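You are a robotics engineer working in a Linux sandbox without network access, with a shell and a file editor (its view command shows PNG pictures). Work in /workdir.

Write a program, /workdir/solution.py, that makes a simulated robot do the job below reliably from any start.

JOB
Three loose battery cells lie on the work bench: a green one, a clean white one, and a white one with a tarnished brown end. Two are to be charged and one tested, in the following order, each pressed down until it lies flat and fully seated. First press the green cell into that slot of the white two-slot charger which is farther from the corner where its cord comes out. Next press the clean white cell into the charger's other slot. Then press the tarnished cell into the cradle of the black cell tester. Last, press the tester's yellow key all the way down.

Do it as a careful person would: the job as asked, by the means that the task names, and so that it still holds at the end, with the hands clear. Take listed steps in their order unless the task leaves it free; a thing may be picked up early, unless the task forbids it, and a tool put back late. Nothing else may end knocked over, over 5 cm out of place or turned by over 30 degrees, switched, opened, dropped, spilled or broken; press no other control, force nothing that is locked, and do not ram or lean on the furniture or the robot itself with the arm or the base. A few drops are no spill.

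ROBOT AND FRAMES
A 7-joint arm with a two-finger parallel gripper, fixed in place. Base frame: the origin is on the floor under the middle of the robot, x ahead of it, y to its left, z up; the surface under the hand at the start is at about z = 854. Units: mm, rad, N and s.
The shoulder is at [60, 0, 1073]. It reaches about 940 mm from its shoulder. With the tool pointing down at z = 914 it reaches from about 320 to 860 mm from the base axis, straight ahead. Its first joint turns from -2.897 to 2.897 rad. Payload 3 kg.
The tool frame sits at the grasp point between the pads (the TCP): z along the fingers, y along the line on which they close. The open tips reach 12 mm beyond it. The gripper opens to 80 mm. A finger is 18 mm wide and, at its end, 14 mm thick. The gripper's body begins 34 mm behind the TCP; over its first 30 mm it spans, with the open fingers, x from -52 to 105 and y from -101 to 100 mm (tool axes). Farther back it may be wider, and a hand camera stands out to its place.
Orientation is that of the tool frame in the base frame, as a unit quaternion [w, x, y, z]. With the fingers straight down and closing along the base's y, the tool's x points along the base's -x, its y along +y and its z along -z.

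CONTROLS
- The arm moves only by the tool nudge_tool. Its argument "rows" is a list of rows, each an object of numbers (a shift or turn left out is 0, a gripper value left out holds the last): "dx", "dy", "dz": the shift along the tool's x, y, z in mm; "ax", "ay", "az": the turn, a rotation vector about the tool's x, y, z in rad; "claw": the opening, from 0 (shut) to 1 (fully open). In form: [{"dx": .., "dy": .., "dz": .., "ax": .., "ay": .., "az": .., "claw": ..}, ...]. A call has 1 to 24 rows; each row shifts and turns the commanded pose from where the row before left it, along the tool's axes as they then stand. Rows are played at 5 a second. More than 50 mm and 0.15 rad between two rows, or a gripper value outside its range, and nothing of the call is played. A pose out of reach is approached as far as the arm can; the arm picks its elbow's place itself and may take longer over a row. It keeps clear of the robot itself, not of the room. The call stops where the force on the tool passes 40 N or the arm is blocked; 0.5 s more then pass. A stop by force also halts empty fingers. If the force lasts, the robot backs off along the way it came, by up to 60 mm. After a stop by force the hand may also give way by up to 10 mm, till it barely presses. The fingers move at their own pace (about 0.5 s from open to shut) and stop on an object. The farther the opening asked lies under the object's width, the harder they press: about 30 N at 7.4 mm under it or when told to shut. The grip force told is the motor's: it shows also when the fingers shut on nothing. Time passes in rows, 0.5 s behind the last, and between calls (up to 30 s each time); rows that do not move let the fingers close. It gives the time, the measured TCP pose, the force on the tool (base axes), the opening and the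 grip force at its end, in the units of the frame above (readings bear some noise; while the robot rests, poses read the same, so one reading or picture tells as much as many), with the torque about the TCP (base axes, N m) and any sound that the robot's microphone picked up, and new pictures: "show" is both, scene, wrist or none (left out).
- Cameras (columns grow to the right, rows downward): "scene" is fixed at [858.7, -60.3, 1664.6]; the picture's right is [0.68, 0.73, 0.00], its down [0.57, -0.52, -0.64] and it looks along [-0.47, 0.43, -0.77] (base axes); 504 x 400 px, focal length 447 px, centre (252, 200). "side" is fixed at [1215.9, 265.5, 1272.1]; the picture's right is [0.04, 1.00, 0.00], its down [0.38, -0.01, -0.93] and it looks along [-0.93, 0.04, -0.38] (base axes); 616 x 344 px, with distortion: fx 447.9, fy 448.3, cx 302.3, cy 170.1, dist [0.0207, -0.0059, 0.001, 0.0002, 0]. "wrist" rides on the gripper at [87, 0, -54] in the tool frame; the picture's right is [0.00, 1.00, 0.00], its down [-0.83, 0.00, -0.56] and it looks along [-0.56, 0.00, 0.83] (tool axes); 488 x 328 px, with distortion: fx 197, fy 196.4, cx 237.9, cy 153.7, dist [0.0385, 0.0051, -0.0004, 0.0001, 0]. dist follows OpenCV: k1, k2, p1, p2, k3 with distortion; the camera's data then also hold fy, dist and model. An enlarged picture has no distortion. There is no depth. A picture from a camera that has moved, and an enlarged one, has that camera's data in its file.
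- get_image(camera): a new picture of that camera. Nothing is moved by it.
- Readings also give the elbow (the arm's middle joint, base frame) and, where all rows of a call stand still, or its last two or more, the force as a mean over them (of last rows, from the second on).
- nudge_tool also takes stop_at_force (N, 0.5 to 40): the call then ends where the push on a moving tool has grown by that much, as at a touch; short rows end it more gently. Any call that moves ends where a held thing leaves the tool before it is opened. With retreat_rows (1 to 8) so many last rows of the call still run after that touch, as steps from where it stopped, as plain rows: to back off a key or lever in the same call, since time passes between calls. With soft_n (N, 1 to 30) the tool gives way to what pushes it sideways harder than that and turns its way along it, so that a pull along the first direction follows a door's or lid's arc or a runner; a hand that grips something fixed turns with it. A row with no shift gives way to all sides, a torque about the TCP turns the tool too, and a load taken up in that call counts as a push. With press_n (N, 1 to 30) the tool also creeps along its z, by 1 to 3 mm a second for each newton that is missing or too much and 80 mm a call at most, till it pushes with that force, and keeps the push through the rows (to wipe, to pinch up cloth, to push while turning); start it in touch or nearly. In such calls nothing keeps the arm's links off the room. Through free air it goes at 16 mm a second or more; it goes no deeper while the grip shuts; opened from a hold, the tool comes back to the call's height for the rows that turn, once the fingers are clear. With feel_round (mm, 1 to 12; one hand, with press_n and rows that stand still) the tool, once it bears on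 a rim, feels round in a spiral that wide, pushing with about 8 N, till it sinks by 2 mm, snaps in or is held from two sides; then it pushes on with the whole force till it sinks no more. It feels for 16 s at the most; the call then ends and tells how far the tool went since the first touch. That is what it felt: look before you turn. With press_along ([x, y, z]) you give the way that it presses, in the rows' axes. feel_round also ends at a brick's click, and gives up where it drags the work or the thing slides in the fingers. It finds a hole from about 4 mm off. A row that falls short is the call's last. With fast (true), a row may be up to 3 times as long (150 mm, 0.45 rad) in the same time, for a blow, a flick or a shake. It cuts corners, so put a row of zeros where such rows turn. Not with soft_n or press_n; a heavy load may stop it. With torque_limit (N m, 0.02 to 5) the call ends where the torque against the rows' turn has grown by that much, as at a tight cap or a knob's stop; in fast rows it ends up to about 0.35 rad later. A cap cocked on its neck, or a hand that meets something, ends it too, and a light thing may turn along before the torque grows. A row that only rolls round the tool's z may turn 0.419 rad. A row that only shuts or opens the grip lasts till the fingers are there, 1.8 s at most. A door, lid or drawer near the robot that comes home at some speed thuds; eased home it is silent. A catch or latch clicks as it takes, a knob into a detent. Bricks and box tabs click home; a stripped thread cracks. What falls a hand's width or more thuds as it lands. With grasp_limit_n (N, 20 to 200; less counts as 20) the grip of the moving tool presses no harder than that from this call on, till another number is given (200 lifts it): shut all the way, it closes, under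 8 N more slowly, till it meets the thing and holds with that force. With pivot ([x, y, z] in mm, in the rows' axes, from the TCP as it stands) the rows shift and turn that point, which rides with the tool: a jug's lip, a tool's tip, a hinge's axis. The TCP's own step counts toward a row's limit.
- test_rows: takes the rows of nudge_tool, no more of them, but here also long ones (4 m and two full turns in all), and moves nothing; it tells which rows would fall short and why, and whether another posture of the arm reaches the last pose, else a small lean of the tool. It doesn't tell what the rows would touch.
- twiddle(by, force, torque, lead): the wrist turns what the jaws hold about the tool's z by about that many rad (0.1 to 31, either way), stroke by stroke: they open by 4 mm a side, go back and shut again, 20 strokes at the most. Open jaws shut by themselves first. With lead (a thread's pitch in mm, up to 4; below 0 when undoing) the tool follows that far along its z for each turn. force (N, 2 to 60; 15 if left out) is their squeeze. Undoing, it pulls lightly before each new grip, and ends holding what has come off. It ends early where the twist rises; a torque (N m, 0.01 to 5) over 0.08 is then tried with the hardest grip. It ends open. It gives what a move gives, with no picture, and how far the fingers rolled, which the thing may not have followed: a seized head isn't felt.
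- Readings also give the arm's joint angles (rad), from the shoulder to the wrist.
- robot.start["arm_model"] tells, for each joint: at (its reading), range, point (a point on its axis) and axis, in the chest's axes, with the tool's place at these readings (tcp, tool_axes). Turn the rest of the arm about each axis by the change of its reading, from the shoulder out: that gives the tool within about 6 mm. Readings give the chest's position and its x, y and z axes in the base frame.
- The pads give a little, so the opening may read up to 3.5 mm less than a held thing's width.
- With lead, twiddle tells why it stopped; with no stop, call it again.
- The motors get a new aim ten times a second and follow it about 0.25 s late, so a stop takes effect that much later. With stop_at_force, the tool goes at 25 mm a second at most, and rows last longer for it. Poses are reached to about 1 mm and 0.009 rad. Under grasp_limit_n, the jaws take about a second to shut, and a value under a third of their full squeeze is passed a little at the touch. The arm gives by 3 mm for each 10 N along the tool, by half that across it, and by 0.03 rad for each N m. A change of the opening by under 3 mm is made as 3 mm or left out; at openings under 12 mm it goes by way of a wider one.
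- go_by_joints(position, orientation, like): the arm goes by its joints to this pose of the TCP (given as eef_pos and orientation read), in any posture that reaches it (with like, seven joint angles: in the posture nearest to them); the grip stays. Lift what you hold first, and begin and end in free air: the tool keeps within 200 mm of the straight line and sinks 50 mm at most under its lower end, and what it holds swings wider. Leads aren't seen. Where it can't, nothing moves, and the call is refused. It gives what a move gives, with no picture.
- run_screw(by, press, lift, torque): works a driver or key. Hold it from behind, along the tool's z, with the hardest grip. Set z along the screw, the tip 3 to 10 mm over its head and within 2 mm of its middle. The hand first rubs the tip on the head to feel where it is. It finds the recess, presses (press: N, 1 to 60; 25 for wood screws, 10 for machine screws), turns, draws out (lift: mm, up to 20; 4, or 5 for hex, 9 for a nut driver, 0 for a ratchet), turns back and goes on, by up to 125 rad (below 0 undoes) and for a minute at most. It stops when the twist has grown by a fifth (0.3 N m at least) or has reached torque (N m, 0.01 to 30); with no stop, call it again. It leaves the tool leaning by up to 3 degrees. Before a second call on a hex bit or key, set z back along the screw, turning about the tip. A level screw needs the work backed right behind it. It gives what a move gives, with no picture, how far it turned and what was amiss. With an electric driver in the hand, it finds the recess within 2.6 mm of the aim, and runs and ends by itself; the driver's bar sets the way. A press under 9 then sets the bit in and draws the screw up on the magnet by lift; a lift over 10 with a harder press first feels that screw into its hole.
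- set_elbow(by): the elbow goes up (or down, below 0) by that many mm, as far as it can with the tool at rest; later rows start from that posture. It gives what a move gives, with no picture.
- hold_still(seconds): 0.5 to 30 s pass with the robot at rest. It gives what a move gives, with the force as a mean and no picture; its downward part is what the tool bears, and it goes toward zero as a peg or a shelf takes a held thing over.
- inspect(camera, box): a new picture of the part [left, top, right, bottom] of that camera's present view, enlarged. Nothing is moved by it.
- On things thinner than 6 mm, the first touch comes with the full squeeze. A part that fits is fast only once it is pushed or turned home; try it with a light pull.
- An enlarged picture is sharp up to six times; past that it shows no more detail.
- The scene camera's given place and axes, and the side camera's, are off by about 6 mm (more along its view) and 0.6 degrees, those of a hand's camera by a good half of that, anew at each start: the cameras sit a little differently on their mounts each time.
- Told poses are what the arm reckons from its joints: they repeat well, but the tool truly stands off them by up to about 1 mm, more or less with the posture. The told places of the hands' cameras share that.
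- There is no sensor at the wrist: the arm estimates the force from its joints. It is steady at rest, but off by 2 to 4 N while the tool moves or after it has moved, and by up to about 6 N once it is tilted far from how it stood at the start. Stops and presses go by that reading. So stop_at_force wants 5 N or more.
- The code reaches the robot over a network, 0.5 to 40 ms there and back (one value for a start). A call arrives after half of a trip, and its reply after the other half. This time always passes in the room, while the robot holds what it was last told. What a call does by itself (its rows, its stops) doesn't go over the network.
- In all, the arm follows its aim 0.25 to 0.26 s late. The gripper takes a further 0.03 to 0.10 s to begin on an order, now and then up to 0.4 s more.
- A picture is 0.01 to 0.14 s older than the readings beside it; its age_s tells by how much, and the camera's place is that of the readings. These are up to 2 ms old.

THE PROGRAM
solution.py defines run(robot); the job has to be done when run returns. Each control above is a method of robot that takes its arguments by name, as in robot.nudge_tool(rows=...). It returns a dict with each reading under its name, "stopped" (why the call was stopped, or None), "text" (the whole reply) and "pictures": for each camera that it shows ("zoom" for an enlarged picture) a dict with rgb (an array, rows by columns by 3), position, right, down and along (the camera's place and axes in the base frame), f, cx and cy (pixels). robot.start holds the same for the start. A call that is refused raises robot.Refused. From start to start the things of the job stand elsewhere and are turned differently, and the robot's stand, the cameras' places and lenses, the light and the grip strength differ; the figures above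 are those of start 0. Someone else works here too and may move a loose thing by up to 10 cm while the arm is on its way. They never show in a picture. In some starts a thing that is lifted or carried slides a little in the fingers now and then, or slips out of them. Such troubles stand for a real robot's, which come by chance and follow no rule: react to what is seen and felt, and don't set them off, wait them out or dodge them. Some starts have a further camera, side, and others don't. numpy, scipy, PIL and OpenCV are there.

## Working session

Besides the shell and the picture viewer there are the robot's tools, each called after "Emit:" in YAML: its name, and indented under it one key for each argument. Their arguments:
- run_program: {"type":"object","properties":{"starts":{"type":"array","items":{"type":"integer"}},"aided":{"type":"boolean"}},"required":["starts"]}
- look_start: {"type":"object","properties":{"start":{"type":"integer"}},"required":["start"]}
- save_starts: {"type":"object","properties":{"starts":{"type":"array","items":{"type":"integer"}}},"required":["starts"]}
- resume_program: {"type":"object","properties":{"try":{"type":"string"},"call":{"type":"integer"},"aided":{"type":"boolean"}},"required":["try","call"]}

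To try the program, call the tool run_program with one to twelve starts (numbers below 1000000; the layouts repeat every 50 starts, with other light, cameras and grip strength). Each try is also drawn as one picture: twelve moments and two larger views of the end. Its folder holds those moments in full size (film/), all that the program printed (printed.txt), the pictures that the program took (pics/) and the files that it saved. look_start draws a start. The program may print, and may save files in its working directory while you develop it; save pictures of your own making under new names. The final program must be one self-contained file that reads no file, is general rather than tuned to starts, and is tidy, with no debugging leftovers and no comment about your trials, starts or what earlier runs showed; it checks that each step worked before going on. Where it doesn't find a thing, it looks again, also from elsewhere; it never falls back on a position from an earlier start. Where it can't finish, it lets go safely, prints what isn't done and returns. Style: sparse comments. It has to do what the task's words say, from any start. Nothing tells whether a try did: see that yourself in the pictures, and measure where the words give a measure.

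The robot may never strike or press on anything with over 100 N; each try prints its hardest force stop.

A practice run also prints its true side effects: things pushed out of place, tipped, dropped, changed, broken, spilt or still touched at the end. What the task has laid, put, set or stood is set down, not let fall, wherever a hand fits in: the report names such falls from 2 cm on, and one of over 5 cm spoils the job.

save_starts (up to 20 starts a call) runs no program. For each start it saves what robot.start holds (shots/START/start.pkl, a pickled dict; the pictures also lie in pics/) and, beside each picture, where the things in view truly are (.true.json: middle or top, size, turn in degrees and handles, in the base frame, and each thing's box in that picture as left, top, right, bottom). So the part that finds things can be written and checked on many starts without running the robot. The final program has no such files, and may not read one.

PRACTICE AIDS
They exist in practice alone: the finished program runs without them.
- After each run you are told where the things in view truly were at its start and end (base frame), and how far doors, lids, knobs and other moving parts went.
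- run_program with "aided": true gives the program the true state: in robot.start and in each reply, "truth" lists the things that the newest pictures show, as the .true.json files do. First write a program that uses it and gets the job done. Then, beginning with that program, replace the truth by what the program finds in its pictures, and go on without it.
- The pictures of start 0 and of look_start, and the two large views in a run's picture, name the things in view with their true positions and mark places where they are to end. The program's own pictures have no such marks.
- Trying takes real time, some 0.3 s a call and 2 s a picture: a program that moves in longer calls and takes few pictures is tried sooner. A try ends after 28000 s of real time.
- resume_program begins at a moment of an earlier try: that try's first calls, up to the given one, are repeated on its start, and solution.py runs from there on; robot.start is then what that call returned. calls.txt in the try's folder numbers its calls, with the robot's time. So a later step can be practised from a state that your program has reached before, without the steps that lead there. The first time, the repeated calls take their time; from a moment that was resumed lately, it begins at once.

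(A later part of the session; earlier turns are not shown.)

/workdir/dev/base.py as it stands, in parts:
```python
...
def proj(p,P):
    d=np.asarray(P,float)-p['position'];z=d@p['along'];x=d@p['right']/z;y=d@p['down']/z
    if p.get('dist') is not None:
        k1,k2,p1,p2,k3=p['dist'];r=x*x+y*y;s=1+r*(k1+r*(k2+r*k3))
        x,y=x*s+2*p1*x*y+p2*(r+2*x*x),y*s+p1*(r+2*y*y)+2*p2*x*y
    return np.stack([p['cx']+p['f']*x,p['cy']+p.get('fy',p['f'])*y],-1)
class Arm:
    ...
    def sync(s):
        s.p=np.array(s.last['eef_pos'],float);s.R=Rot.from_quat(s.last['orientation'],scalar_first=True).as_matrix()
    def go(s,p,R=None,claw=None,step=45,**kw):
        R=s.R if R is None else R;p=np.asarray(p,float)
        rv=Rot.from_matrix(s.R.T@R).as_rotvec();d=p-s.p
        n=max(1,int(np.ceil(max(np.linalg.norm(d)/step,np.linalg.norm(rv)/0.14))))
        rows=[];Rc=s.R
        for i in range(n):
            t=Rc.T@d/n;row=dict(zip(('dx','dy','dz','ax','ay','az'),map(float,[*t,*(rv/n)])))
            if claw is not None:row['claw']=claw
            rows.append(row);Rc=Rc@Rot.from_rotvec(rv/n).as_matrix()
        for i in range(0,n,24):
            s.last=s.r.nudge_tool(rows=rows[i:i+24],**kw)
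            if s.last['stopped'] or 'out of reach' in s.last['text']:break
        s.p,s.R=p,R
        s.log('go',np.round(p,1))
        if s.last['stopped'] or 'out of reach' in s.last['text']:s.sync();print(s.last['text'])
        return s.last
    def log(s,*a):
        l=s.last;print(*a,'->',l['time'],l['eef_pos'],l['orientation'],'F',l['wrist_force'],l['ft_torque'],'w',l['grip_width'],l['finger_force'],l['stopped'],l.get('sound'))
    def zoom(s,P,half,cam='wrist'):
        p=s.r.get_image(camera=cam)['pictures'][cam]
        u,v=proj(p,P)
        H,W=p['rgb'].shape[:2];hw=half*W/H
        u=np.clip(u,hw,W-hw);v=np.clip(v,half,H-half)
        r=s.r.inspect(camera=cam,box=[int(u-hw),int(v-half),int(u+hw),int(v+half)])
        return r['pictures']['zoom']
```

View /workdir/dev/a.png

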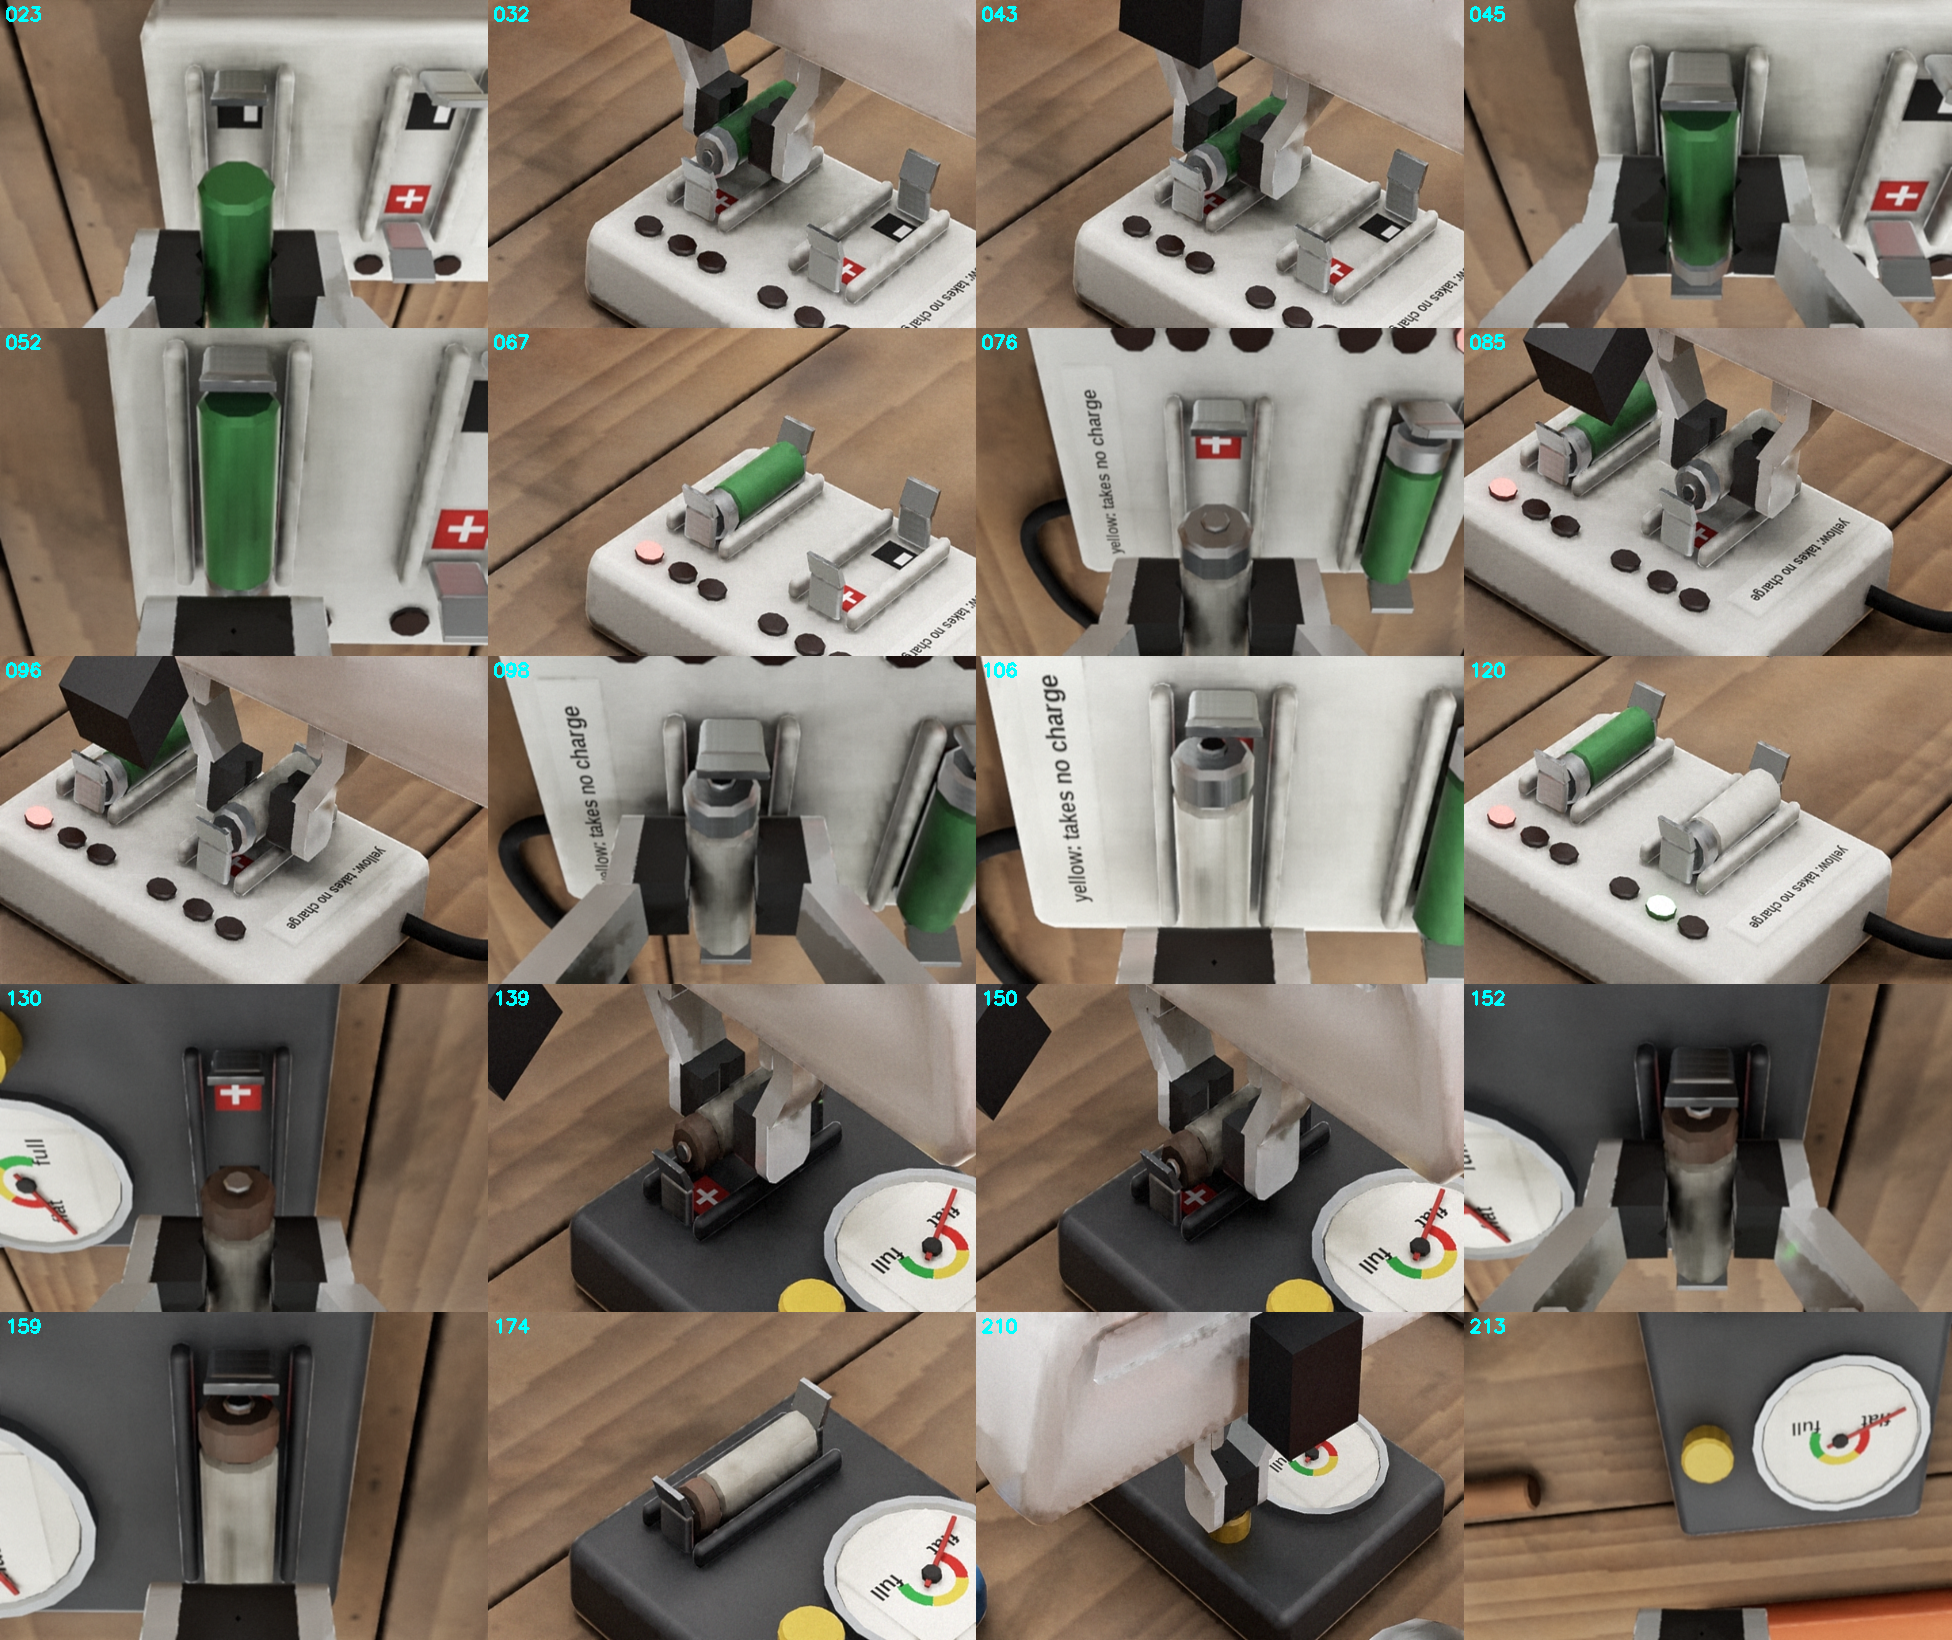

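```bash
cd /workdir; cat > solution.py <<'E'
import numpy as np, cv2, pickle
from scipy.spatial.transform import Rotation as Rot
UP=np.array([0,0,1.]);CAM=np.array([87,0,-54.]);TIP=12.4
def down(yaw,pitch=0.0):
    return Rot.from_euler('z',yaw).as_matrix()@np.diag([-1.,1,-1])@Rot.from_euler('y',pitch).as_matrix()
def proj(p,P):
    d=np.asarray(P,float)-p['position'];z=d@p['along'];x=d@p['right']/z;y=d@p['down']/z
    if p.get('dist') is not None:
        k1,k2,p1,p2,k3=p['dist'];r=x*x+y*y;s=1+r*(k1+r*(k2+r*k3))
        x,y=x*s+2*p1*x*y+p2*(r+2*x*x),y*s+p1*(r+2*y*y)+2*p2*x*y
    return np.stack([p['cx']+p['f']*x,p['cy']+p.get('fy',p['f'])*y],-1)
def az(P):return np.arctan2(P[1],P[0]-60)
def unwrap(y,P):return az(P)+(y-az(P)+2.356)%(2*np.pi)-2.356
class Arm:
    def __init__(s,robot):
        s.r=robot;s.last=robot.start;s.sync();s.data=[]
        w=robot.start['pictures']['wrist'];s.w=w;s.mount={k:s.R.T@w[k] for k in('right','down','along')}
    def sync(s):
        s.p=s.pos;s.R=Rot.from_quat(s.last['orientation'],scalar_first=True).as_matrix()
    @property
    def pos(s):return np.array(s.last['eef_pos'],float)
    def go(s,p,yaw=None,pitch=0,claw=None,step=40,keep=False,**kw):
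        p=np.asarray(p,float)
        y0=unwrap(np.arctan2(-s.R[0,1],s.R[1,1]),s.p);yaw=y0 if yaw is None else unwrap(yaw,p)
        l0=Rot.from_matrix(down(y0).T@s.R).as_rotvec();l1=np.array([0,pitch,0])
        n=max(np.linalg.norm(p-s.p)/step,np.hypot(yaw-y0,np.linalg.norm(l1-l0))/.135)
        w=np.ones(max(1,int(np.ceil(n))))
        if n>.25:w=np.r_[.5,w,.5,.2]
        rows=[];pc,Rc=s.p,s.R
        for t in np.cumsum(w)/w.sum():
            pn=s.p+t*(p-s.p);Rn=down(y0+t*(yaw-y0))@Rot.from_rotvec(l0+t*(l1-l0)).as_matrix()
            row=dict(zip(('dx','dy','dz','ax','ay','az'),map(float,[*Rc.T@(pn-pc),*Rot.from_matrix(Rc.T@Rn).as_rotvec()])))
            if claw is not None:row['claw']=claw/80
            rows.append(row);pc,Rc=pn,Rn
        bad=False
        for i in range(0,len(rows),24):
            s.last=s.r.nudge_tool(rows=rows[i:i+24],**kw)
            bad=s.last['stopped'] or 'out of reach' in s.last['text']
            if bad:break
        s.p,s.R=pc,Rc
        l=s.last;print('go',np.round(p,1),l['time'],np.round(s.pos-p,1),l['wrist_force'],l['grip_width'],[(t['centre'],t['yaw'],t['tilt']) for t in l['truth'] if t['name'].endswith(' cell')])
        ex=[x for x in l['text'].split('\n') if not x.startswith(('time','eef','orien','wrist_f','ft_','grip_w','finger_f','joint','elbow','chest','stops so'))]
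        if ex:print('!!',ex)
        if bad or not keep:s.sync()
        return not bad
    def fine(s,p,yaw):
        for i in range(4):
            s.go(p,yaw)
            if np.abs(s.pos-p).max()<.4:break
    def shot(s,tag,P=None,half=30):
        s.r.hold_still(seconds=.5)
        if P is None:r=s.r.get_image(camera='wrist');pic=r['pictures']['wrist']
        else:
            R=Rot.from_quat(s.last['orientation'],scalar_first=True).as_matrix()
            u,v=proj({**s.w,'position':s.pos+R@CAM,**{k:R@v for k,v in s.mount.items()}},P)
            H,W=328,488;hw=half*W/H;u=np.clip(u,hw,W-hw);v=np.clip(v,half,H-half)
            r=s.r.inspect(camera='wrist',box=[int(u-hw),int(v-half),int(u+hw),int(v+half)]);pic=r['pictures']['zoom']
        s.data.append(dict(tag=tag,pic=pic,truth=r['truth'],pos=s.pos,q=s.last['orientation'],w=s.last['grip_width'],P=P))
        return r['truth']
    def view(s,P,yaw,pitch,dist,lean=0,side=0):
        R=down(yaw,pitch);f=np.array([np.cos(yaw),np.sin(yaw),0])
        return s.go(P+dist*(UP*np.cos(lean)-f*np.sin(lean))+side*R[:,1]-R@CAM,yaw,pitch,claw=80)
    def press(s,zmin,F):
        while s.p[2]>zmin and s.last['wrist_force'][2]<F:
            if not s.go(s.p-UP*np.clip((F+2-s.last['wrist_force'][2])/2.5,1,6),step=3,keep=True):break
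def run(robot):
    a=Arm(robot)
    try:job(a,robot)
    finally:pickle.dump(a.data,open('d.pkl','wb'))
def job(a,robot):
    T=robot.start['truth']
    g=lambda n,T=T:[t for t in T if t['name']==n]
    bays=g('front charger bay')+g('back charger bay')+g('tester cradle')
    C=(np.array(bays[0]['top'])+bays[1]['top'])/2;yb=np.radians(bays[0]['yaw'])
    for i,(dy,pitch,dist,lean,side) in enumerate(((1.57,0,230,.35,0),(1.57,-.3,150,.6,0),(.2,0,150,.25,0),(.2,.4,170,0,0),(2.9,.4,170,0,0),(2.9,0,150,.25,0))):
        a.view(C,yb+dy,pitch,dist,lean,side)
        if i==0:a.shot('calwide')
        a.shot('cal',C,int(62*197/dist))
    a.view(np.array(bays[2]['top']),yb+1.57,0,180,.2);a.shot('tester',np.array(bays[2]['top']),90)
    for k,(c,b) in enumerate(zip(g('rechargeable cell')+g('tarnished cell'),bays)):
      def upd(T):
        return min(g(c['name'],T) or [c],key=lambda t:np.linalg.norm(np.subtract(t['centre'],c['centre'])))
      for tries in range(4):
        P=np.array(c['centre']);y0=np.radians(c['yaw']);y=az(P)+(y0-az(P)+1)%np.pi-1
        a.go([*a.p[:2],max(a.p[2],P[2]+100)])
        a.view(P,y,.35,190);c=upd(a.shot(f'wide{k}'))
        if np.linalg.norm(P-c['centre'])>3:print('MOVED at view');continue
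        a.shot(f'top{k}',P,40)
        a.go(P+UP*60,y,claw=26);a.fine(P+UP*35,y);c=upd(a.shot(f'pre{k}',P,60))
        if np.linalg.norm(P-c['centre'])>3:print('MOVED at pre');continue
        a.go(P+UP*8,y,step=10);a.go(a.p,y,claw=0);a.shot(f'grip{k}',a.p-UP*8,50)
        ok=a.go(P+UP*65,y);a.shot(f'lift{k}',a.p-UP*8,50)
        b=(g(b['name'],a.last['truth']) or [b])[0]
        B=np.array(b['top']);ys=np.radians(b['yaw'])+y-y0
        f=np.array([np.cos(ys),np.sin(ys),0])
        ok=ok and a.last['grip_width']>8 and a.go(B+UP*65+f*35,ys)
        if ok:a.shot(f'slot{k}',B,60);a.fine(B+UP*38,ys);a.shot(f'hover{k}',a.p-UP*8,50)
        if not ok or a.last['grip_width']<8:
            print('LOST');a.r.hold_still(seconds=2);c['centre']=list(a.pos)
            a.go(a.p+UP*100,claw=80);c=upd(a.shot(f'lost{k}'));continue
        a.go(B+UP*27,step=4,keep=True);a.press(B[2],20);a.shot(f'in{k}',a.pos-UP*8,50)
        a.go([*a.p[:2],a.pos[2]-1],keep=True);a.go(a.p,claw=22,keep=True);a.go(B+UP*42,ys);a.go(a.p,claw=0);a.fine(B+UP*36,ys)
        a.press(B[2],28);a.go([*a.p[:2],B[2]+70]);a.view(B,yb+1.57,0,150,.4);a.shot(f'done{k}',B,60)
        break
    K=np.array(g('cell tester test key')[0]['handles'][0]);a.go(K+UP*50,yb+1.57,claw=0);a.fine(K+UP*20,yb+1.57);a.press(K[2]-15,15);a.go(a.p+UP*100)
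E
```

```text
(no output)
```

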